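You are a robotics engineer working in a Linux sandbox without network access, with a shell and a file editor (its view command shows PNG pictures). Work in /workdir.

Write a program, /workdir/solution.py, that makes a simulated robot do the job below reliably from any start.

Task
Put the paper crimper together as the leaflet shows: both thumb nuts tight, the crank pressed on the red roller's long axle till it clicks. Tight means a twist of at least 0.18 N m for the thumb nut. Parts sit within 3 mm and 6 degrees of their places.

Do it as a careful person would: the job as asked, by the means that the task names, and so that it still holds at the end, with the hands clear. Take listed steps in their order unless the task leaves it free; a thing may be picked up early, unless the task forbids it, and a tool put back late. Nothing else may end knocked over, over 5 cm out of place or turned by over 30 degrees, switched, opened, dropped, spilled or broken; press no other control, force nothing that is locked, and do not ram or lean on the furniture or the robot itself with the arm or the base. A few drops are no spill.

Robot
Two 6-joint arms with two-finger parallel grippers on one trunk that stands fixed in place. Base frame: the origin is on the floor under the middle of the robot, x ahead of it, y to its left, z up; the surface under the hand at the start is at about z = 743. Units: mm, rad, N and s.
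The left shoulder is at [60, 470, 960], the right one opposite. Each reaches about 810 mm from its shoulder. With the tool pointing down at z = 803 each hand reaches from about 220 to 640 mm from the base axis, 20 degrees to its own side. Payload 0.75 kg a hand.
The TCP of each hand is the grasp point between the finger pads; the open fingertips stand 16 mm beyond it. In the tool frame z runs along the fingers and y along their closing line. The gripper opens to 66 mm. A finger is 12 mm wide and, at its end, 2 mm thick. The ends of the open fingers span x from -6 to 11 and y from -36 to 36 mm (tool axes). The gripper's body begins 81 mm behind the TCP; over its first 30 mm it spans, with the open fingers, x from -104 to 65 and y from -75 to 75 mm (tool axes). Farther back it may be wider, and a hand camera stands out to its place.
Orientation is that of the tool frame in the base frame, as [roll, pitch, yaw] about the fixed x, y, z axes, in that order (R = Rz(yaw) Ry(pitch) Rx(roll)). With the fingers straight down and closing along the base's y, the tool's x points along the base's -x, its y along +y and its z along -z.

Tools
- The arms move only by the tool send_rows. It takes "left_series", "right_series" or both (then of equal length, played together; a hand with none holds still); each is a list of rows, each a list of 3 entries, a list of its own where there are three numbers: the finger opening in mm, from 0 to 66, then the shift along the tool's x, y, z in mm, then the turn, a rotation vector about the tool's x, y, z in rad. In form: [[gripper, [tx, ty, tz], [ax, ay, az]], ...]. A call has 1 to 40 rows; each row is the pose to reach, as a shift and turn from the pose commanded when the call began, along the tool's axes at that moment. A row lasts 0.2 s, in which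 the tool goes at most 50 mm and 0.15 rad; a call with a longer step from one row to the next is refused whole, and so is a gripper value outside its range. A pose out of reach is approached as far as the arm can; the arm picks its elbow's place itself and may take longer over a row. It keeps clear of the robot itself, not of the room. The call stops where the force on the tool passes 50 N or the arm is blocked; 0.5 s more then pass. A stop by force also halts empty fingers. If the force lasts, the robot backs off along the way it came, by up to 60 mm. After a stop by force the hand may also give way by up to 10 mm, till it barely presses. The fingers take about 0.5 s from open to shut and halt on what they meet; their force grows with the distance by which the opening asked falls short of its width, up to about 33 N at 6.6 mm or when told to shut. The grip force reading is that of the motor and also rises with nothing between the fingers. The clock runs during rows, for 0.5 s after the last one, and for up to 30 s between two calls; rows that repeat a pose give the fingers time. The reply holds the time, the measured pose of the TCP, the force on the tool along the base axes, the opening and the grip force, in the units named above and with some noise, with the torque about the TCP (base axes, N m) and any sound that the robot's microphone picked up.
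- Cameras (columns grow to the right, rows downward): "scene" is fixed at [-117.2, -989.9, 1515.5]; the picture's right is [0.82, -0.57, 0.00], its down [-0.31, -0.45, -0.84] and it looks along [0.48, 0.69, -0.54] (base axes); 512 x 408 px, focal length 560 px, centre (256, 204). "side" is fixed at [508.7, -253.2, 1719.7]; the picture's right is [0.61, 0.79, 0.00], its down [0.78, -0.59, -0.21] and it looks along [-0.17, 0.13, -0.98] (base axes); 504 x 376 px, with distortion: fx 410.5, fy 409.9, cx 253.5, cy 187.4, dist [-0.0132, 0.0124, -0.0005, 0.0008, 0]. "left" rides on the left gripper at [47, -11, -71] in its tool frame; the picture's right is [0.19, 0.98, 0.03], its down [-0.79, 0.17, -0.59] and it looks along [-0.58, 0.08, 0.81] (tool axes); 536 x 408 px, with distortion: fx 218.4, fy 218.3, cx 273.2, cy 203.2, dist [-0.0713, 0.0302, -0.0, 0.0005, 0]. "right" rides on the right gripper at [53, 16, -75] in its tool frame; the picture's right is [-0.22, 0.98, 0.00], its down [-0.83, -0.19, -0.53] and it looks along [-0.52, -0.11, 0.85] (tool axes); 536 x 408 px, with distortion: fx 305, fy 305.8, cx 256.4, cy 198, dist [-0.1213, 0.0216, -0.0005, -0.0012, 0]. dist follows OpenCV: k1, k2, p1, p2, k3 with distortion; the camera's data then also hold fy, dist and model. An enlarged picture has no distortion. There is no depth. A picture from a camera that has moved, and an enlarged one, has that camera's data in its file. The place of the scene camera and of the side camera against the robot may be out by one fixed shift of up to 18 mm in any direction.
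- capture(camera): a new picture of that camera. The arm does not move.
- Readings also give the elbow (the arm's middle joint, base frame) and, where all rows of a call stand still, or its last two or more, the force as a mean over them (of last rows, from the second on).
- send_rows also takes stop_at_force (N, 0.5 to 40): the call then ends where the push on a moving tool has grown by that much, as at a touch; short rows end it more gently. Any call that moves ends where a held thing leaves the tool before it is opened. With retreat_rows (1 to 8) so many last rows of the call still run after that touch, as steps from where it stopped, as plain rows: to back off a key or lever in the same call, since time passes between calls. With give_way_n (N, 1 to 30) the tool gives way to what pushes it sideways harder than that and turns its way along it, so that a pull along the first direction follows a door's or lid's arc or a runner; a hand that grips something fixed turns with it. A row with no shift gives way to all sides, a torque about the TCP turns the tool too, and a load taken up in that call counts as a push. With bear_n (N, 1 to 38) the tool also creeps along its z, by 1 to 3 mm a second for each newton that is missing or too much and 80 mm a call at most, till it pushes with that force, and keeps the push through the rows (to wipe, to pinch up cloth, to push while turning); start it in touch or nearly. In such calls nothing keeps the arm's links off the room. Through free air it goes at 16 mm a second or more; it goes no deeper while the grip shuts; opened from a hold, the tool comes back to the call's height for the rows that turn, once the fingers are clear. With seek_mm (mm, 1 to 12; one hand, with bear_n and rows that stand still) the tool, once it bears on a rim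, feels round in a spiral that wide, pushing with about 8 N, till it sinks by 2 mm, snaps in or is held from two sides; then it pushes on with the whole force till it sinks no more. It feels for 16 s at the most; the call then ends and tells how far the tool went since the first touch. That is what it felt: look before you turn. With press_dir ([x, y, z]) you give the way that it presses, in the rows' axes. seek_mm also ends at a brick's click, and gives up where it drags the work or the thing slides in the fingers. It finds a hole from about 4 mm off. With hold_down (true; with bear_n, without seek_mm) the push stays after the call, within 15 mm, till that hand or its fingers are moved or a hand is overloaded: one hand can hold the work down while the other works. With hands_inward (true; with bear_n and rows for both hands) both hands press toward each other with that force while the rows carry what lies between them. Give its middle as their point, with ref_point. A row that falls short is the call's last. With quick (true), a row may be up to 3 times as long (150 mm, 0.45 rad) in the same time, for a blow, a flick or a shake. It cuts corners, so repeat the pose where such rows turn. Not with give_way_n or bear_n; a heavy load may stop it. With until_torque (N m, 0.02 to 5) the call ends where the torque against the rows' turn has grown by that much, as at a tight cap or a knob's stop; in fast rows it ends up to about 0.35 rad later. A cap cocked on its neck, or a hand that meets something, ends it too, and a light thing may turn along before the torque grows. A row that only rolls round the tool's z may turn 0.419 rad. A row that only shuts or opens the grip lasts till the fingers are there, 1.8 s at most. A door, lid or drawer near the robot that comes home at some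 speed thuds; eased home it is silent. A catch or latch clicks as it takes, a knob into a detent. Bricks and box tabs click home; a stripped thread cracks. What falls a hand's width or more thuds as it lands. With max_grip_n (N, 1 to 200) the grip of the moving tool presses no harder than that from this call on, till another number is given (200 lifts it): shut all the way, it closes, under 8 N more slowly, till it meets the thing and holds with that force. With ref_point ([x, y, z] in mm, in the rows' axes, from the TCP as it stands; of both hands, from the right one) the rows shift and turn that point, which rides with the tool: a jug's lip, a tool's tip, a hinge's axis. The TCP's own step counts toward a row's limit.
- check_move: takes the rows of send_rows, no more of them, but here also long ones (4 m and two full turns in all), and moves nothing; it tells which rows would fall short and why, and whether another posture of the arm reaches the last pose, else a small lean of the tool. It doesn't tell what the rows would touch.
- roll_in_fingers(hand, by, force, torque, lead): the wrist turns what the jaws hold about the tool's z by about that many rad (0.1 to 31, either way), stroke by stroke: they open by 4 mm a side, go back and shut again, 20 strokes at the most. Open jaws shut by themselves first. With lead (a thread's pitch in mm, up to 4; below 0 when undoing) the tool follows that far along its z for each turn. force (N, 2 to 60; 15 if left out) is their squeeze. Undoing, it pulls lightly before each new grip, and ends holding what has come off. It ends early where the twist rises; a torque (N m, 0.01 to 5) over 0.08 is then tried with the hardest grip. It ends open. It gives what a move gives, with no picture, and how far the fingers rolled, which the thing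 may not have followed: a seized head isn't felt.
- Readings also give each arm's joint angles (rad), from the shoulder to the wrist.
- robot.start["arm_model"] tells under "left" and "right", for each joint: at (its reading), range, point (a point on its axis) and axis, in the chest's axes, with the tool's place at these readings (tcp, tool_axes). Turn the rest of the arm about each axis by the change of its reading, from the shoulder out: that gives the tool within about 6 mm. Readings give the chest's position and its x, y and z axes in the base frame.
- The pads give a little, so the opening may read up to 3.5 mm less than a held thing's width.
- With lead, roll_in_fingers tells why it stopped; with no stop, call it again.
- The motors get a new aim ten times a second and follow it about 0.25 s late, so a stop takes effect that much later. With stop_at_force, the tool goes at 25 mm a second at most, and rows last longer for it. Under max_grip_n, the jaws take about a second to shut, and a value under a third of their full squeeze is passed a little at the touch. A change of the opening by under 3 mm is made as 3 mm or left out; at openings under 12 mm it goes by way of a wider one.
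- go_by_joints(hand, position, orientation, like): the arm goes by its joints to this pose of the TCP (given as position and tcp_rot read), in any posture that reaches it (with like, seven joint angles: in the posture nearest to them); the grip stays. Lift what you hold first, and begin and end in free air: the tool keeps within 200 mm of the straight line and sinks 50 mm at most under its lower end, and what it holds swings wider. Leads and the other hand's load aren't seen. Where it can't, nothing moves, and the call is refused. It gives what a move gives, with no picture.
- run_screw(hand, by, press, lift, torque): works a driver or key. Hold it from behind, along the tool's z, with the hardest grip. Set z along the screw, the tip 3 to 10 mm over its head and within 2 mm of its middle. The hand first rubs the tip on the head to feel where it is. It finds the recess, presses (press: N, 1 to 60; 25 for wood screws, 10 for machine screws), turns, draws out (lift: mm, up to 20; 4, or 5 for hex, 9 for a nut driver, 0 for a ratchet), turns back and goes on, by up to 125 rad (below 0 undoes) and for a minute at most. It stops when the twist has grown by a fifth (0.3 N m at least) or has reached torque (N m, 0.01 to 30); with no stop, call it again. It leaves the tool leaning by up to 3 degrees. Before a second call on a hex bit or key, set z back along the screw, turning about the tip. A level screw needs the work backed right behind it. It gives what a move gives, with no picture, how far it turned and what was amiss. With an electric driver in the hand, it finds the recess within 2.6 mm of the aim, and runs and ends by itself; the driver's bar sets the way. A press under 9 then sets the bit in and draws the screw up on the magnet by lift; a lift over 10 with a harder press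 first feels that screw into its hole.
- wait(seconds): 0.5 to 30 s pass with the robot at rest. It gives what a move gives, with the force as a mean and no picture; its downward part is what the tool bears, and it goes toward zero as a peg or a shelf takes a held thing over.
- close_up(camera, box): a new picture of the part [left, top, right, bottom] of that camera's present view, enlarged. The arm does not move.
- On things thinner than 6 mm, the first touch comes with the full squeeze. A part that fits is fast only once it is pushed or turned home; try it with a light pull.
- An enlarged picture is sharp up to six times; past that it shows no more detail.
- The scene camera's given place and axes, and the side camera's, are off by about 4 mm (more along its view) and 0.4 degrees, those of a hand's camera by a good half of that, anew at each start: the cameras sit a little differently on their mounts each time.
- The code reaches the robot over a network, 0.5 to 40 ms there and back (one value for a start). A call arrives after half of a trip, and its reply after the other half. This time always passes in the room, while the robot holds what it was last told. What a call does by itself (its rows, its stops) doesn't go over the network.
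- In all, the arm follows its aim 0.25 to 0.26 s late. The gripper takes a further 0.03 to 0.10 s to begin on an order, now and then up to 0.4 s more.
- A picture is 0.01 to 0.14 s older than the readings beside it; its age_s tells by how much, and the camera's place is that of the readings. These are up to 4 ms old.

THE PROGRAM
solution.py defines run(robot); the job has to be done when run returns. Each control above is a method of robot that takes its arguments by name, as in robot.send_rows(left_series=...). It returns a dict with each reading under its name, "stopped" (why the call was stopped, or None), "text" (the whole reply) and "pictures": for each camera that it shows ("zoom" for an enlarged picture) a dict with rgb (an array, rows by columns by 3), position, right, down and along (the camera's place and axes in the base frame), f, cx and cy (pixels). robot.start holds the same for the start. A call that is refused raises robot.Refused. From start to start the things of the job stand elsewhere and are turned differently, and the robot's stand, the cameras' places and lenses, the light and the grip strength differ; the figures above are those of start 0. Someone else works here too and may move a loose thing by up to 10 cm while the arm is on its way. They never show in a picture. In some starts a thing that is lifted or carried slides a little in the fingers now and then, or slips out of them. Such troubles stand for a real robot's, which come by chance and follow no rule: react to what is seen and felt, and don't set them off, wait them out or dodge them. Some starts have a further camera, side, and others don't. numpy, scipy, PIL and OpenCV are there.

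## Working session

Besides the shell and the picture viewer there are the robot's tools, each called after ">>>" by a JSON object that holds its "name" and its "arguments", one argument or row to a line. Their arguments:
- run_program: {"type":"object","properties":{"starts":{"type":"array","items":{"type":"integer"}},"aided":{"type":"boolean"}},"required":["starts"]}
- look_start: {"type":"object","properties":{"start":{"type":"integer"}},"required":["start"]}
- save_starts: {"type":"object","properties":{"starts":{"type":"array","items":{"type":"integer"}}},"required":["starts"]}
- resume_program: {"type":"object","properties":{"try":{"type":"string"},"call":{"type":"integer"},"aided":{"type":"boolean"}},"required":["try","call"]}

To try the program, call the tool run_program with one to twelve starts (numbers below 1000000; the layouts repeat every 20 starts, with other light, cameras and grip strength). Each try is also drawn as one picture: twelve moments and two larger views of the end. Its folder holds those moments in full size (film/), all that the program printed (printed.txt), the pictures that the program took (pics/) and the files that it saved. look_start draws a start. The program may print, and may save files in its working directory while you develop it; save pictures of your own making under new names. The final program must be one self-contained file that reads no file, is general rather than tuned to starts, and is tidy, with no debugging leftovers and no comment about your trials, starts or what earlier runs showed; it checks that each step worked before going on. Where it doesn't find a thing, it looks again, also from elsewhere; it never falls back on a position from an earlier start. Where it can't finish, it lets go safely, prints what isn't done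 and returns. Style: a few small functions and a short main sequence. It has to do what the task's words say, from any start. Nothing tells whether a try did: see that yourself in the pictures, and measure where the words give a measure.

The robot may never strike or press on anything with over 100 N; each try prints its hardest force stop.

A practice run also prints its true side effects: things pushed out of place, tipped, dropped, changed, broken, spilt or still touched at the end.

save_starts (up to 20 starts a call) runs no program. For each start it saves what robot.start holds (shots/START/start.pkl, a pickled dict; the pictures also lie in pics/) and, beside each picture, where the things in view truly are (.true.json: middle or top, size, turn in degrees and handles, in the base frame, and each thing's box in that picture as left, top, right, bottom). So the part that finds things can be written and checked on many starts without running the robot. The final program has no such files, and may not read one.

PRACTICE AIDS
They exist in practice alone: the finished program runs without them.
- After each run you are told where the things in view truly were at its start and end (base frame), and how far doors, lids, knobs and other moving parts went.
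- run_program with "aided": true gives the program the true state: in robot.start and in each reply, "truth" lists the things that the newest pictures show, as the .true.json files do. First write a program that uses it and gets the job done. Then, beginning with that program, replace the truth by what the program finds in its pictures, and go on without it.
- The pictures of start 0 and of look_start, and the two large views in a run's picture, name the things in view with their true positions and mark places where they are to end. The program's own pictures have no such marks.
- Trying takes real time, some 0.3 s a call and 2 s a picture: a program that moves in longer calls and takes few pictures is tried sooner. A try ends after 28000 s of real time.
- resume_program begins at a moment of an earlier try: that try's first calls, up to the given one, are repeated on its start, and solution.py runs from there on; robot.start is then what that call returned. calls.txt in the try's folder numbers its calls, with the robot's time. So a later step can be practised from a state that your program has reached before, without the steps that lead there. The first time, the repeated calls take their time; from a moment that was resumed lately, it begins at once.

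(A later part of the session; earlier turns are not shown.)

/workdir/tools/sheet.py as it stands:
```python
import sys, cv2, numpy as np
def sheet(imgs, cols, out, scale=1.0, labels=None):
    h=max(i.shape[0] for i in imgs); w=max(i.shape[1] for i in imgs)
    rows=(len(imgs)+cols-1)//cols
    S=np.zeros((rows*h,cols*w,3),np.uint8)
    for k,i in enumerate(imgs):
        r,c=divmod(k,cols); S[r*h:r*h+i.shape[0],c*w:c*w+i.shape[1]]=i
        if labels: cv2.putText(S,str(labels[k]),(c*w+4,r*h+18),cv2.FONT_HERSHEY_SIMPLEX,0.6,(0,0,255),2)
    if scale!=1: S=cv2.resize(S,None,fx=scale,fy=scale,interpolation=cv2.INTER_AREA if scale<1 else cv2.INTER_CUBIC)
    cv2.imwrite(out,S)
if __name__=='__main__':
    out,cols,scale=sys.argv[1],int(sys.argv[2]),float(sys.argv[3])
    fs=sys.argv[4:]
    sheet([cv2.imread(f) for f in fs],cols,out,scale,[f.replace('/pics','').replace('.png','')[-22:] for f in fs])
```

View /workdir/view/a.png

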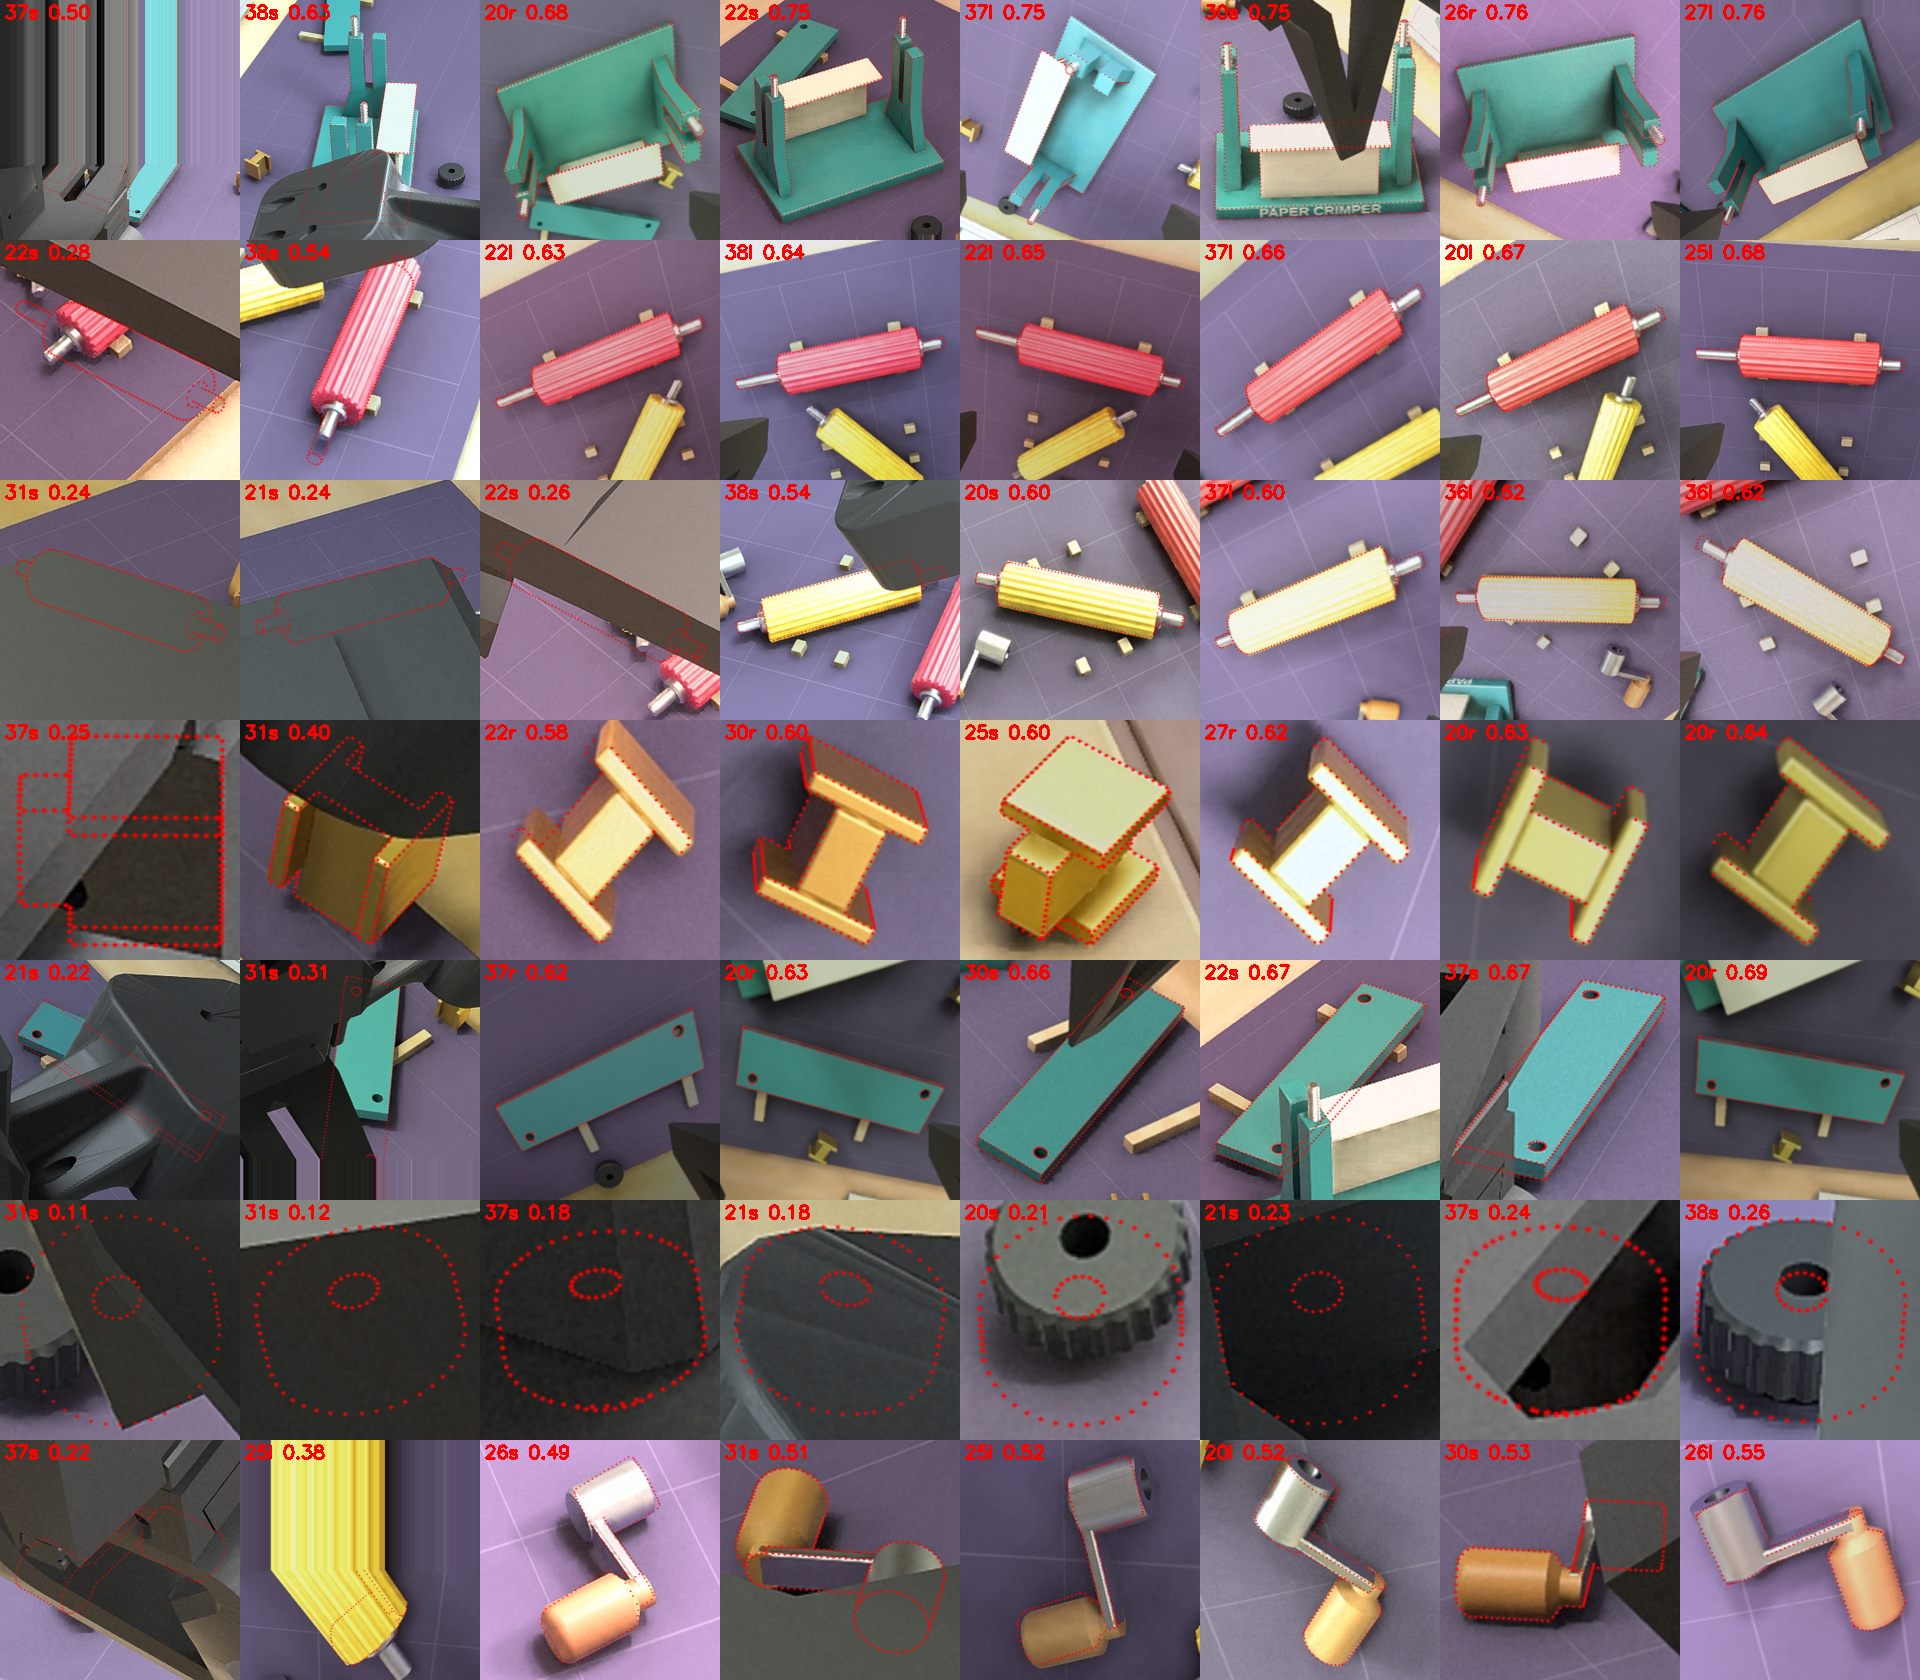

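```bash
cd /workdir && ls -la . src exp tools runs | head -120 && cat src/a_geometry.py src/b_shapes.py
```

```text
.:
total 48
drwxr-xr-x 10 agent agent 4096 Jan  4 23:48 .
drwxr-xr-x 22 root  root  4096 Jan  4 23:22 ..
drwxr-xr-x  2 agent agent 4096 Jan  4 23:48 exp
drwxr-xr-x  2 agent agent 4096 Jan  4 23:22 pics
drwxr-xr-x 22 agent agent 4096 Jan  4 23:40 runs
drwxr-xr-x 22 agent agent 4096 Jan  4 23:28 shots
-rw-r--r--  1 agent agent 5867 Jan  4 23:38 solution.py
drwxr-xr-x  2 agent agent 4096 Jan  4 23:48 src
drwxr-xr-x  3 agent agent 4096 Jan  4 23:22 start0
drwxr-xr-x  2 agent agent 4096 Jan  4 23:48 tools
drwxr-xr-x  2 agent agent 4096 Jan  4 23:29 view

exp:
total 68
drwxr-xr-x  2 agent agent 4096 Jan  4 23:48 .
drwxr-xr-x 10 agent agent 4096 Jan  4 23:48 ..
-rw-r--r--  1 agent agent 3577 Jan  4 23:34 base.py
-rw-r--r--  1 agent agent 1626 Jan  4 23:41 calib.py
-rw-r--r--  1 agent agent  720 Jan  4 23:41 data.py
-rw-r--r--  1 agent agent 1328 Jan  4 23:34 e1.py
-rw-r--r--  1 agent agent 2290 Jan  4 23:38 e2.py
-rw-r--r--  1 agent agent 2350 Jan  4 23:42 shapes.py
-rw-r--r--  1 agent agent  610 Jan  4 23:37 t1.py
-rw-r--r--  1 agent agent  580 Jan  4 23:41 t2.py
-rw-r--r--  1 agent agent 1015 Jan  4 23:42 t3.py
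-rw-r--r--  1 agent agent 2316 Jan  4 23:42 t4.py
-rw-r--r--  1 agent agent 2044 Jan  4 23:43 t5.py
-rw-r--r--  1 agent agent 1732 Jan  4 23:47 t6.py
-rw-r--r--  1 agent agent 2663 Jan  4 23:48 t7.py
-rw-r--r--  1 agent agent 6217 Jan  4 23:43 vis.py

runs:
total 88
drwxr-xr-x 22 agent agent 4096 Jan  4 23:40 .
drwxr-xr-x 10 agent agent 4096 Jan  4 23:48 ..
drwxr-xr-x  4 agent agent 4096 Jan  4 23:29 002_start1
drwxr-xr-x  4 agent agent 4096 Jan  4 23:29 002_start4
drwxr-xr-x  4 agent agent 4096 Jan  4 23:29 002_start9
drwxr-xr-x  4 agent agent 4096 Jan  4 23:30 003_start1
drwxr-xr-x  4 agent agent 4096 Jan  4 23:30 003_start4
drwxr-xr-x  4 agent agent 4096 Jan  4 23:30 003_start9
drwxr-xr-x  4 agent agent 4096 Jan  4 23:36 004_start3
drwxr-xr-x  4 agent agent 4096 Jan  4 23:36 004_start8
drwxr-xr-x  4 agent agent 4096 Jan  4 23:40 005_start20
drwxr-xr-x  4 agent agent 4096 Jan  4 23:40 005_start21
drwxr-xr-x  4 agent agent 4096 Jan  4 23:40 005_start22
drwxr-xr-x  4 agent agent 4096 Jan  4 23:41 005_start25
drwxr-xr-x  4 agent agent 4096 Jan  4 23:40 005_start26
drwxr-xr-x  4 agent agent 4096 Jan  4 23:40 005_start27
drwxr-xr-x  4 agent agent 4096 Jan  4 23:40 005_start30
drwxr-xr-x  4 agent agent 4096 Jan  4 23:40 005_start31
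drwxr-xr-x  4 agent agent 4096 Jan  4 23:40 005_start34
drwxr-xr-x  4 agent agent 4096 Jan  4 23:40 005_start36
drwxr-xr-x  4 agent agent 4096 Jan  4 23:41 005_start37
drwxr-xr-x  4 agent agent 4096 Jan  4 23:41 005_start38

src:
total 32
drwxr-xr-x  2 agent agent 4096 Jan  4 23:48 .
drwxr-xr-x 10 agent agent 4096 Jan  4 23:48 ..
-rw-r--r--  1 agent agent 1697 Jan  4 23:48 a_geometry.py
-rw-r--r--  1 agent agent 5892 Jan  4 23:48 b_shapes.py
-rw-r--r--  1 agent agent 8387 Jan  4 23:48 c_vision.py

tools:
total 16
drwxr-xr-x  2 agent agent 4096 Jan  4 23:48 .
drwxr-xr-x 10 agent agent 4096 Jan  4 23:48 ..
-rw-r--r--  1 agent agent 1664 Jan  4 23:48 lib.py
-rw-r--r--  1 agent agent  802 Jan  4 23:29 sheet.py
"""Assembles the paper crimper: rollers, bearing blocks, bridge, thumb nuts, crank.

Every part has a small solid model whose edges are fitted to the hand cameras' pictures. One Kalman filter turns
these fits into the parts' poses, the kit's size and the arms' own errors. Units: mm, rad, N.
"""
import itertools
from functools import cached_property
from types import SimpleNamespace

import cv2
import numpy as np
from numpy.linalg import inv, norm
from scipy import ndimage
from scipy.spatial import ConvexHull

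# ---------------------------------------------------------------------------------------------------- geometry

X, Y, Z = np.eye(3)


def unit(v):
    return v / np.maximum(norm(v, axis=-1, keepdims=True), 1e-9)


def shift(*p):
    T = np.eye(4)
    T[:3, 3] = np.hstack(p)
    return T


def turn(v):
    T = np.eye(4)
    T[:3, :3] = cv2.Rodrigues(np.array(v, float))[0]
    return T


def turn_vector(T):
    return cv2.Rodrigues(np.ascontiguousarray(T[:3, :3]))[0].ravel()


def placed(T, p):
    """The pose with T's orientation at the point p."""
    return shift(p - T[:3, 3]) @ T


def carry(T, points):
    return points @ T[:3, :3].T + T[:3, 3]


def nudged(T, step):
    return T @ shift(step[:3]) @ turn(step[3:])


def gap(A, B):
    """The shift and turn, along A's own axes, that lead from A to B."""
    D = inv(A) @ B
    return np.r_[D[:3, 3], turn_vector(D)]


def swing(a, b):
    """The least turn that takes the direction a to b."""
    axis = np.cross(a, b)
    return turn(unit(axis) * np.arctan2(norm(axis), np.dot(a, b)))


def heading(v):
    return np.arctan2(v[1], v[0])


def around(count, span=2 * np.pi):
    return np.arange(count) * span / count
# ------------------------------------------------------------------------------------------------------ shapes

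TEAL, RED, YELLOW, BRASS, ORANGE, BLACK, WHITE, STEEL, HOLE = range(9)


def box(paint, xs, ys, zs):
    return paint, np.array(list(itertools.product(xs, ys, zs)), float)


def lathe(paint, axis, profile, at=(0, 0), sides=20):
    """A solid of revolution about the x (0) or z (2) axis; profile lists (place along the axis, radius)."""
    a = around(sides) + np.pi / sides
    rings = [np.c_[at[0] + r * np.cos(a), at[1] + r * np.sin(a), np.full(sides, h)] for h, r in profile]
    return paint, np.roll(np.vstack(rings), axis + 1, axis=1)


class Shape:
    """A union of painted convex solids."""

    def __init__(self, solids, spacing=2.5):
        self.spacing = spacing
        self.paints = np.array([paint for paint, _ in solids])
        self.hulls = [ConvexHull(corners) for _, corners in solids]
        self.planes = [np.unique(hull.equations.round(5), axis=0) for hull in self.hulls]
        self.corners = np.vstack([corners for _, corners in solids])
        self.radius = norm(self.corners, axis=1).max()

    def distances(self, points):
        """About how far each point (row) lies outside each solid (column)."""
        return np.stack([(points @ f[:, :3].T + f[:, 3]).max(1) for f in self.planes], 1)

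    def entries(self, eye, points, grow=0.0):
        """Where the ray from eye (0) through each point (1) enters each solid; inf where it misses."""
        found = []
        for f in self.planes:
            start, rate = f[:, :3] @ eye + f[:, 3] - grow, (points - eye) @ f[:, :3].T + 1e-12
            t = -start / rate
            first, last = np.where(rate < 0, t, 0).max(1), np.where(rate > 0, t, np.inf).min(1)
            found.append(np.where(first < last, first, np.inf))
        return np.stack(found, 1)

    @cached_property
    def edges(self):
        """Points along all edges, each with its direction, the normals of its two faces and its solid."""
        rows = []
        for k, hull in enumerate(self.hulls):
            normals = hull.equations[:, :3]
            for (a, corner), b in np.ndenumerate(hull.neighbors):
                if a < b and normals[a] @ normals[b] < 0.9999:
                    p, q = hull.points[np.delete(hull.simplices[a], corner)]
                    n = max(1, round(norm(q - p) / self.spacing))
                    rows += [np.r_[p + (q - p) * (i + 0.5) / n, unit(q - p), normals[a], normals[b], k] for i in range(n)]
        rows = np.array(rows)
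        rows = rows[(self.distances(rows[:, :3]) < 0.05).sum(1) == 1]
        return *np.split(rows[:, :12], 4, axis=1), rows[:, 12].astype(int)

    def outline(self, eye):
        """The edge points that show from eye, with their directions, outward normals and paints."""
        points, along, one, other, solid = self.edges
        sight = unit(eye - points)
        a, b = (sight * one).sum(1), (sight * other).sum(1)
        crease = (np.minimum(a, b) > 0.15) & ((one * other).sum(1) < 0.5)
        keep = np.flatnonzero(((a * b < 0) | crease) & (np.abs((sight * along).sum(1)) < 0.97))
        entries = self.entries(eye, points[keep])
        entries[np.arange(len(keep)), solid[keep]] = np.inf
        keep = keep[entries.min(1) > 1]
        out = unit(np.cross(along[keep], sight[keep]))
        out *= np.sign((out * (one + other)[keep]).sum(1))[:, None]
        return points[keep], along[keep], out, self.paints[solid[keep]]

    def paint_seen(self, eye, points):
        entries = self.entries(eye, points)
        return np.where(np.isfinite(entries.min(1)), self.paints[entries.argmin(1)], -1)


# The kit at its nominal size. In the frame x runs along the rollers to the crank's side, the shelf is at -y.
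UPRIGHT_X, STUD_Y, POST_TOP, STUD_TOP, RED_Z, YELLOW_Z = 66.0, 11.9, 112.6, 134.5, 54.0, 84.0
LONG_AXLE, BOARD_THICKNESS = 94.0, 9.0


def frame_shape():
    solids = [box(TEAL, (-79.8, 79.8), (-49.6, 49.6), (0, 11)), box(WHITE, (-52.2, 52.2), (-50.1, -18.8), (64.5, 66)),
              box(WHITE, (-45, 45), (-40, -36.5), (8, 65))]
    for side in (-1, 1):
        xs = (60.2 * side, 71.9 * side)
        stud = ((POST_TOP - 1, 2.9), (STUD_TOP - 0.8, 2.9), (STUD_TOP, 2.2))
        solids += [box(TEAL, xs, (-7, 7), (8, 49.8)), lathe(STEEL, 2, stud, (UPRIGHT_X * side, STUD_Y * side), 12)]
        for y in (-1, 1):
            flare = [(x, y * width, z) for x in xs for width, z in ((18.3, 49.5), (30.2, 10), (15, 10))]
            solids += [box(TEAL, xs, (4.5 * y, 18.3 * y), (8, POST_TOP)), (TEAL, np.array(flare))]
    return Shape(solids, 3.5)


def roller_shape(paint, axle_end):
    return Shape([lathe(paint, 0, ((-55, 12.5), (-53.5, 14.9), (53.5, 14.9), (55, 12.5))),
                  lathe(STEEL, 0, ((-58, 7), (58, 7)), sides=12), lathe(STEEL, 0, ((-74.5, 4), (axle_end, 4)), sides=12)])


def block_shape():
    flanges = [box(BRASS, (6.7 * side, 9.25 * side), (-8.85, 8.85), (-6.15, 12.15)) for side in (-1, 1)]
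    return Shape(flanges + [box(BRASS, (-6.9, 6.9), (-3.85, 3.85), (-12.2, 12.15))], 1.2)


def bridge_shape():
    holes = [lathe(HOLE, 2, ((-4.1, 3.7), (4.1, 3.7)), (UPRIGHT_X * side, STUD_Y * side), 16) for side in (-1, 1)]
    return Shape([box(TEAL, (-78, 78), (-20, 20), (-4, 4))] + holes)


def nut_shape():
    return Shape([lathe(BLACK, 2, ((-3.5, 12.2), (-2.8, 12.9), (6.3, 12.9), (7, 12.2)), sides=40),
                  lathe(BLACK, 2, ((-7, 8), (-2, 8))), lathe(HOLE, 2, ((-7.1, 3.2), (7.1, 3.2)))], 1.5)


def crank_shape():
    """The origin is the hub's middle; its bore opens to -x and the knob stands off along y."""
    knob = ((13, 5), (15.6, 9), (37.5, 9), (40, 6.5))
    return Shape([lathe(STEEL, 0, ((-10, 9), (10.3, 9))), box(STEEL, (7.4, 10.3), (3, 34), (-5, 5)),
                  lathe(ORANGE, 0, ((7.4, 5), (14, 5)), (34, 0), 12), lathe(ORANGE, 0, knob, (34, 0))], 1.5)
```

```bash
cd /workdir && cat src/c_vision.py tools/lib.py
```

```text
# ------------------------------------------------------------------------------------------------------ vision

# Weights on log red, green and blue that make a paint stand out from the board and the table.
TINTS = {TEAL: (-1, 1, 0), RED: (1, -1, 0), YELLOW: (0, 1, -1), BRASS: (0.2, 0.8, -1), ORANGE: (1, -0.3, -0.7),
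         BLACK: (0, 0, -1)}


class View:
    """A picture without distortion. Poses of shapes are given in its camera's axes."""

    def __init__(self, picture):
        self.rgb = picture["rgb"].astype(np.float32) + 15
        self.size = np.array(self.rgb.shape[1::-1])
        self.f, self.centre = picture["f"], np.array([picture["cx"], picture["cy"]]) - 0.5
        self.logs = np.log(cv2.GaussianBlur(self.rgb, (0, 0), 0.8))

    @cached_property
    def colour_bins(self):
        r, g, b = np.moveaxis(self.logs, 2, 0)
        bins = ((r - g) * 16 + 24, (b - g) * 16 + 24, (self.logs.max(2) - 2.7) * 7)
        return np.ravel_multi_index([x.astype(int) for x in bins], (48, 48, 21), mode="clip").astype(np.float32)

    def pixels(self, points):
        return self.centre + self.f * points[..., :2] / np.maximum(points[..., 2:], 1e-3)

    def rays(self, pixels):
        return np.concatenate([(pixels - self.centre) / self.f, np.ones(pixels.shape[:-1] + (1,))], -1)

    def holds(self, pixels):
        return ((pixels > 3) & (pixels < self.size - 4)).all(-1)

    def tint(self, paint):
        return self.logs @ np.float32(TINTS[paint])


def sample(image, pixels, how=cv2.INTER_LINEAR):
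    return cv2.remap(image, pixels.astype(np.float32), None, how, borderMode=cv2.BORDER_REPLICATE)


def contour(view, shape, T, hidden, most=360):
    """The shape's edge points in the picture, with their normals and the pixels that a mm makes across them."""
    points, along, out, paints = shape.outline(inv(T)[:3, 3])
    keep = np.flatnonzero(view.holds(view.pixels(carry(T, points))) & ~hidden(carry(T, points)))
    shown = len(keep) / max(len(points), 1)
    keep = keep[np.linspace(0, len(keep) - 1, min(most, len(keep))).astype(int)]
    points, along, out = points[keep], along[keep], out[keep]
    at = view.pixels(carry(T, points))
    tangent = unit(view.pixels(carry(T, points + 0.1 * along)) - at)
    normal = tangent[:, ::-1] * (1, -1)
    gain = 10 * ((view.pixels(carry(T, points + 0.1 * out)) - at) * normal).sum(1)
    return SimpleNamespace(at=at, tangent=tangent, normal=normal * np.sign(gain)[:, None], gain=np.abs(gain), shown=shown,
                           paints=paints[keep], jacobian=np.c_[out, np.cross(points, out)] * np.abs(gain)[:, None])


def across(edge, offsets):
    return edge.at[:, None] + offsets[:, None] * edge.normal[:, None]


def paint_odds(view, shape, T, edge, lines, width):
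    """How likely each pixel of the lines shows its edge's paint, by the colours on both sides of the contour."""
    probes = across(edge, np.array([-3 * width - 2, -width - 2, -1.5, 2, width + 3, 3 * width + 4]))
    back = inv(T)
    seen = shape.paint_seen(back[:3, 3], carry(back, view.rays(probes).reshape(-1, 3))).reshape(-1, 6)
    known, asked = (sample(view.colour_bins, p, cv2.INTER_NEAREST).astype(int) for p in (probes, lines))
    odds = np.zeros(asked.shape)
    for paint in np.unique(edge.paints):
        own = edge.paints == paint
        counts = [np.bincount(known[own][side], minlength=48 * 48 * 21) / max(side.sum(), 1)
                  for side in (seen[own] == paint, seen[own] != paint)]
        blur = (0, 1.5, 1.5, 4) if paint < BLACK else (0, 1, 1, 1)
        inner, outer = ndimage.gaussian_filter(np.reshape(counts, (2, 48, 48, 21)), blur, truncate=3).reshape(2, -1)
        odds[own] = (inner[asked[own]] + 3e-6) / (inner[asked[own]] + outer[asked[own]] + 1e-5)
    return odds, seen[:, 3] != edge.paints


def edge_candidates(view, shape, T, edge, width):
    """Adds to the contour the colour steps that lie across it: their offsets and how well they suit."""
    step = width / 2
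    offsets = np.arange(-13, 14) * step
    lines = across(edge, offsets)
    image = cv2.GaussianBlur(view.rgb, (0, 0), max(0.7, 0.35 * width))
    before, on, after = (sample(image, lines + k * width * edge.tangent[:, None]) for k in (-1, 0, 1))
    colours = (before + on + after) / 3
    slope = norm(np.gradient(colours, axis=1), axis=2)
    left, right = np.roll(slope, 1, 1), np.roll(slope, -1, 1)
    peak = (slope >= left) & (slope > right) & (np.abs(offsets) <= 8 * step)
    edge.offsets = offsets + peak * step * 0.5 * (left - right) / np.minimum(left - 2 * slope + right, -1e-6)
    contrast = np.maximum(slope - 0.3 * norm(after - before, axis=2), 0) / colours.mean(2)
    odds, edge.outer = paint_odds(view, shape, T, edge, lines, width)
    odds = ndimage.uniform_filter1d(odds, 3, axis=1)
    inside, outside = np.roll(odds, 3, 1), np.roll(odds, -3, 1)
    suits = inside * np.where(edge.outer[:, None], 1.03 - outside, 0.25 * outside)
    edge.scores = peak * suits ** 2 * contrast / (contrast + 0.03)


def fit(view, shape, start, expected, spread, hidden, width):
    """Draws the shape from start onto the picture's edges, given the pose expected and its covariance.

    Gives the pose, the information that the edges add, the share of the outline that shows and how much of it is met.
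    """
    T, prior, last = start, inv(spread), False
    while True:
        edge = contour(view, shape, T, hidden)
        if len(edge.at) < 15:
            return SimpleNamespace(pose=T, information=0 * prior, shown=0.0, met=0.0)
        finest = max(1.0, 0.25 * np.median(edge.gain))
        width = max(width, finest)
        edge_candidates(view, shape, T, edge, width)
        J, step, off = edge.jacobian, np.zeros(6), gap(expected, T)
        for reach in (2, 1.5, 1, 1, 1, 1):
            pull = edge.scores * np.exp(-0.5 * ((edge.offsets - (J @ step)[:, None]) / (reach * width)) ** 2)
            support = pull.sum(1) / (pull.sum(1) + 0.1)
            misses = (pull * edge.offsets).sum(1) / (pull.sum(1) + 1e-9)
            weights = support * min(1, 60 / (support.sum() + 1)) / (width * finest)
            information = J.T @ (J * weights[:, None])
            step = np.linalg.solve(information + prior, J.T @ (weights * misses) - prior @ off)
        T = nudged(T, step)
        if last:
            met = (support * edge.outer).sum() / max(edge.outer.sum(), 10)
            return SimpleNamespace(pose=T, information=information, shown=edge.shown, met=met)
        last, width = width == finest, 0.6 * width


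def spots(view, paint, radius, allowed, count):
    """The pixels about which a patch of that radius stands out most in the paint's tint."""
    tint = view.tint(paint)
    response = cv2.GaussianBlur(tint, (0, 0), 0.5 * radius) - cv2.GaussianBlur(tint, (0, 0), 1.5 * radius)
    dy, dx = np.gradient(response)
    (yy, xy), xx = np.gradient(dy), np.gradient(dx, axis=1)
    roundness = np.clip(4 * (xx * yy - xy ** 2) / ((xx + yy) ** 2 + 1e-12), 0, 1)
    rows, columns = np.nonzero((response == ndimage.maximum_filter(response, int(1.5 * radius) + 1)) & (response > 0.04))
    pixels = np.c_[columns, rows].astype(float)
    ranks = (response * (roundness ** 0.5 if paint >= BRASS else 1))[rows, columns] * allowed(pixels)
    return [pixels[k] for k in np.argsort(-ranks)[:count] if ranks[k] > 0.04]


def slide(view, shape, paint, poses, hidden, reach):
    """Shifts each pose across the picture to where the paint's outline suits best; gives them best first."""
    grid = np.array(list(itertools.product(np.linspace(-reach, reach, 21), repeat=2)))
    margin = max(2.0, reach / 10)
    tint, found = cv2.GaussianBlur(view.tint(paint), (0, 0), margin / 2), []
    for T in poses:
        edge, back = contour(view, shape, T, hidden, 150), inv(T)
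        inner, outer = edge.at - margin * edge.normal, edge.at + margin * edge.normal
        a, b = (shape.paint_seen(back[:3, 3], carry(back, view.rays(p))) == paint for p in (inner, outer))
        sign = a.astype(float) - b
        if sign.any():
            steps = sample(tint, inner + grid[:, None]) - sample(tint, outer + grid[:, None])
            scores = np.tanh(steps / 0.25) @ sign / (np.abs(sign).sum() + 5)
            middle = edge.at.mean(0)
            found.append((scores.max(), swing(view.rays(middle), view.rays(middle + grid[scores.argmax()])) @ T))
    return sorted(found, key=lambda item: -item[0])
import glob
_src=''.join(open(f).read()+'\n\n' for f in sorted(glob.glob('/workdir/src/[a-y]_*.py')))
open('/tmp/_lib_src.py','w').write(_src)
exec(compile(_src,'/tmp/_lib_src.py','exec'))
import pickle,sys,time
from sheet import sheet
np.set_printoptions(precision=2,suppress=True,linewidth=200,legacy='1.25')
def campose(p):
    T=np.eye(4); T[:3,:3]=np.array([p['right'],p['down'],p['along']]).T; return placed(turn(turn_vector(T)),np.array(p['position']))
def draw(view,items,z=1,crop=None):
    im=cv2.resize((view.rgb-15).astype(np.uint8)[...,::-1],None,fx=z,fy=z,interpolation=cv2.INTER_CUBIC).copy()
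    for k,(M,T) in enumerate(items):
        for u in view.pixels(carry(T,M.outline(inv(T)[:3,3])[0])):
            if np.abs(u).max()<3000: cv2.circle(im,tuple((((u+.5)*z-.5)*16).astype(int)),int(9*z),[(0,0,255),(0,255,0),(255,255,0)][k%3],-1,cv2.LINE_AA,4)
    if crop:
        M,T=items[0]; u=view.pixels(carry(T,M.corners))*z; c=(u.min(0)+u.max(0))/2; h=int(min(np.ptp(u,axis=0).max()*1.15,900*z))
        im=cv2.resize(cv2.getRectSubPix(im,(h,h),tuple(c)),(crop,crop),interpolation=cv2.INTER_AREA)
    return im
def shots(word,pat='runs/005_*'):
    for d in sorted(glob.glob(pat)):
        D=pickle.load(open(d+'/log.pkl','rb')); n=int(d.split('start')[1])
        s=[t for t in D['start']['truth'] if 'board' in t['name']][0]['size'][0]/840
        last=D['start']
        for e in D['log']:
            if e['call']=='send_rows': last=e['reply']
            if e['call']=='close_up' and word in e['note']['name']:
                yield dict(n=n,s=s,cam=e['args']['camera'],t=e['note'],pic=e['reply']['pictures']['zoom'],read=last,start=D['start'])
```

```bash
cd /workdir && cat exp/base.py exp/e2.py exp/t7.py
```

```text
import time, pickle
import numpy as np, cv2
from scipy.spatial.transform import Rotation as Rot

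def pose(R=np.eye(3), p=(0,0,0)):
    T=np.eye(4); T[:3,:3]=R; T[:3,3]=p; return T
def rot(v): return Rot.from_rotvec(np.array(v,float)).as_matrix()
def rotvec(R): return Rot.from_matrix(R[:3,:3]).as_rotvec()
inv=np.linalg.inv
def down(yaw): return rot([0,0,yaw])@np.diag([-1.,1,-1])
LOG=[]
class Logged:
    def __init__(s,robot): s.r=robot; s.start=robot.start; s.Refused=robot.Refused; s.note=None
    def __getattr__(s,n):
        def f(**k):
            t=time.time(); r=getattr(s.r,n)(**k); dt=time.time()-t
            e={a:b for a,b in r.items() if a!='pictures'}
            if n in('capture','close_up'): e['pictures']={c:dict(p) for c,p in r['pictures'].items()}
            else: e['picnames']=list(r.get('pictures',{}))
            LOG.append(dict(call=n,args=k,reply=e,dt=dt,note=s.note)); s.note=None
            return r
        return f
    def dump(s):
        pickle.dump(dict(start={a:b for a,b in s.start.items() if a!='pictures'},log=LOG),open('log.pkl','wb'))
J=[0,1,3,4,5,6]
class Arm:
    def __init__(s,robot,name):
        s.robot,s.name=robot,name
        m=robot.start['arm_model'][name]
        C=pose(np.array(robot.start['chest axes']).T,robot.start['chest position'])
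        s.q0=np.array(m['at'])[J]; s.range=np.array(m['range'])[J]
        s.pts=np.array(m['point'])[J]+[0,0,960]; s.axes=np.array(m['axis'])[J]; s.axes/=np.linalg.norm(s.axes,axis=1)[:,None]
        s.T0=pose(Rot.from_matrix(np.array(m['tool_axes']).T).as_matrix(),np.array(m['tcp'])+[0,0,960])
        s.read(robot.start); s.cmd=s.T.copy(); s.grip=66
    def read(s,r):
        n=s.name
        s.T=pose(Rot.from_euler('xyz',r[n+'_tcp_rot']).as_matrix(),r[n+'_position']); s.q=np.array(r[n+'_joint angles'])[J]
        s.force=np.array(r[n+'_force']); s.width=r[n+'_gripper_width']
    def fk(s,q,jac=False):
        T=np.eye(4); A=[];P=[]
        for a,p,d in zip(s.axes,s.pts,q-s.q0):
            A.append(T[:3,:3]@a);P.append(T[:3,:3]@p+T[:3,3])
            R=rot(a*d); T=T@pose(R,p-R@p)
        T=T@s.T0
        if jac:
            A=np.array(A);P=np.array(P)
            return T,np.vstack([np.cross(A,T[:3,3]-P).T,A.T]),A,P
        return T
    def ik(s,T,q=None):
        q=(s.q if q is None else q).copy()
        for _ in range(60):
            F,Jm,_,_=s.fk(q,True)
            e=np.r_[T[:3,3]-F[:3,3],300*rotvec(T[:3,:3]@F[:3,:3].T)]
            if np.abs(e).max()<1e-3: return q
            Jm[3:]*=300
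            d=np.linalg.solve(Jm.T@Jm+1*np.eye(6),Jm.T@e); q=q+d*min(1,0.3/np.abs(d).max())
        return None
    def rows(s,poses,grip=None,**k):
        if grip is not None: s.grip=grip
        I=inv(s.cmd)
        rows=[[float(s.grip),(I@P)[:3,3].tolist(),rotvec(I@P).tolist()] for P in poses]
        s.robot.note=dict(hand=s.name,cmd=poses[-1])
        r=s.robot.send_rows(**{s.name+'_series':rows},**k)
        s.cmd=poses[-1].copy(); s.read(r)
        if r['stopped']: print('STOP',r['stopped']); s.cmd=s.T.copy()
        return r
    def line(s,T,grip=None,step=30,turn=0.12,hold=0,**k):
        d=T[:3,3]-s.cmd[:3,3]; v=rotvec(T[:3,:3]@s.cmd[:3,:3].T)
        n=int(max(1,np.ceil(np.linalg.norm(d)/step),np.ceil(np.linalg.norm(v)/turn)))
        P=[pose(rot(v*t)@s.cmd[:3,:3],s.cmd[:3,3]+d*t) for t in np.arange(1,n+1)/n]+[T]*hold
        for i in range(0,len(P),40):
            r=s.rows(P[i:i+40],grip,**k)
            if r['stopped']: break
        return r
def campose(p): return pose(np.array([p['right'],p['down'],p['along']]).T,p['position'])
def run(robot0):
    robot=Logged(robot0)
    try: main(robot)
    finally: robot.dump()
def zoom(robot,name,C,c,rad):
    p=robot.start['pictures'][name]; H,W=p['rgb'].shape[:2]
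    d=(inv(C)@np.r_[c,1])[:3]; x,y=d[:2]/d[2]
    k=p.get('dist',[0,0]); r2=x*x+y*y; g=1+k[0]*r2+k[1]*r2*r2
    u,v=p['cx']+p['f']*x*g,p['cy']+p['f']*y*g
    h=np.clip(rad*p['f']/d[2],H/12,H/2); w=h*W/H
    u=np.clip(u,w,W-w); v=np.clip(v,h,H-h)
    return robot.close_up(camera=name,box=[int(round(t)) for t in(u-w,v-h,u+w,v+h)])
def main(robot):
    rng=np.random.default_rng(int(robot.start['pictures']['left']['f']*10))
    arms={n:Arm(robot,n) for n in('left','right')}
    X={n:inv(A.T)@campose(robot.start['pictures'][n]) for n,A in arms.items()}
    home={n:pose(down(0),[300,A.pts[1][1],1080]) for n,A in arms.items()}
    for n,A in arms.items(): A.line(home[n],step=45)
    r=robot.capture(camera='scene'); C=campose(r['pictures']['scene'])
    if 'side' in robot.start['pictures']: robot.capture(camera='side')
    things=[t for t in robot.start['truth'] if any(w in t['name'] for w in('frame','roller','bearing','bridge','nut','crank'))]
    for t in things:
        robot.note=t; zoom(robot,'scene',C,t['centre'],max(t['size'])*.6+25)
    for n,A in arms.items():
        for t in things:
            c=np.array(t['centre'])
            if (c[1]>0)!=(n=='left'): continue
            sh=A.pts[1]; az=np.arctan2(c[1]-sh[1],c[0]-sh[0])
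            for k in range(2):
                for it in range(2000):
                    tilt=rng.uniform(-.1,.2+it/1500)
                    R=rot(np.array([np.sin(az),-np.cos(az),0])*tilt)@down(az+(0 if k==0 else rng.uniform(-1.8,1.8)))
                    dirn=R@np.array([-.25,0,.968])
                    p=c-dirn*rng.uniform(200,330)-R@X[n][:3,3]
                    body=np.array([p+R@[x,y,-81] for x in(-104,65) for y in(-75,75)])
                    if p[2]>915 and body[:,0].max()<660 and body[:,2].min()>915 and 250<np.linalg.norm(p-200*R[:,2]-sh)<590: break
                else: continue
                A.line(pose(R,p),step=45,turn=.14,hold=1)
                robot.note=t; zoom(robot,n,A.T@X[n],c,max(t['size'])*.55+35)
                if k==0: robot.note=dict(name='full'); zoom(robot,n,A.T@X[n],c,3000)
        A.line(home[n],step=45,turn=.14)
import sys; sys.path+=['tools']
from lib import *
from scipy.spatial.transform import Rotation as Rot
I=np.eye(4); Q=np.pi/2
K={'frame':(frame_shape(),TEAL,45,[I],24,2*np.pi,(0,0,30)),'red':(roller_shape(RED,94),RED,18,[I],24,2*np.pi,(0,0,0)),'yellow':(roller_shape(YELLOW,74.5),YELLOW,18,[I],12,np.pi,(0,0,0)),
 'bearing':(block_shape(),BRASS,11,[I,turn(Q*X),turn(-Q*X),turn(Q*Y),turn(-Q*Y)],8,np.pi,(0,0,0)),'bridge':(bridge_shape(),TEAL,25,[I],16,np.pi,(0,0,0)),'nut':(nut_shape(),BLACK,13,[I],1,1,(0,0,0)),
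 'crank':(crank_shape(),ORANGE,11,[I,turn(2*Q*X)],16,2*np.pi,(26,34,0))}
fing=Shape([(BLACK,np.array([(x*w,s*y,z) for x in(-1,1) for w,ys,z in((6,(33,36),16),(28,(37,62),-45),(22,(37,62),-78)) for y in ys])) for s in(-1,1)])
ims=[];lab=[];OUT={}
for word in sys.argv[1:]:
    M,paint,rad,faces,n,span,heart=K[word]; res=[]; t0=time.time()
    for a in shots(word):
        v=View(a['pic']); C=campose(a['pic']); t=a['t']; s=a['s']
        hidden=lambda P: np.zeros(len(P),bool)
        if a['cam']!='scene':
            Tt=np.eye(4); Tt[:3,:3]=Rot.from_euler('xyz',a['read'][a['cam']+'_tcp_rot']).as_matrix(); Tt[:3,3]=a['read'][a['cam']+'_position']; Xm=inv(Tt)@C
            hidden=lambda P: fing.entries(Xm[:3,3],carry(Xm,P*s),2).min(1)<1
        d=norm(C[:3,3]-t['centre'])+(35 if word=='frame' else 0); zc=carry(inv(C),np.array(t['centre']))[2]; r=rad*v.f/zc
        best=None
        exp=v.pixels(carry(inv(C),np.array(t['centre'])))
        for u in spots(v,paint,r,lambda p:~hidden(v.rays(p)*300)*(norm(p-exp,axis=1)<v.f/zc*(30+M.radius*.7)),2):
            p=carry(C,unit(v.rays(u))*d); H=[]
            for F in faces:
                for y in around(n,span):
                    T=inv(C)@shift(p)@turn(y*Z)@F; T[:3,3]/=s; H.append(T@shift(-np.array(heart)))
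            for sc,T in slide(v,M,paint,H,hidden,(0.45*M.radius if paint<BRASS else 7)*v.f/zc)[:4]:
                up=(C@T)[2,:3]; S=np.diag([100.]*3+[0]*3); S[3:,3:]=.07**2*np.eye(3)+.3**2*np.outer(up,up)
                f=fit(v,M,T,T,S,hidden,0.05*M.radius*v.f/zc+1); f.sc=sc
                if best is None or f.met>best.met: best=f
        if best: res.append((best.met,best,v,a,Xm if a['cam']!='scene' else None))
    res.sort(key=lambda r:r[0]); print(word,round((time.time()-t0)/len(res),2),'s',np.array([r[0] for r in res])[[0,1,2,3,4,5,6,7,len(res)//2,-1]],'slide',np.array([r[1].sc for r in res])[[0,1,2,3,4,5,6,7,len(res)//2,-1]])
    pickle.dump([(r[0],r[1].pose,r[3],r[4]) for r in res],open(f'/tmp/fit_{word}.pkl','wb'))
    for m,f,v,a,_ in res[:8]: ims.append(draw(v,[(M,f.pose)],2,240)); lab.append(f"{a['n']}{a['cam'][0]} {m:.2f}")
sheet(ims,8,'view/a.png',1,lab)
```

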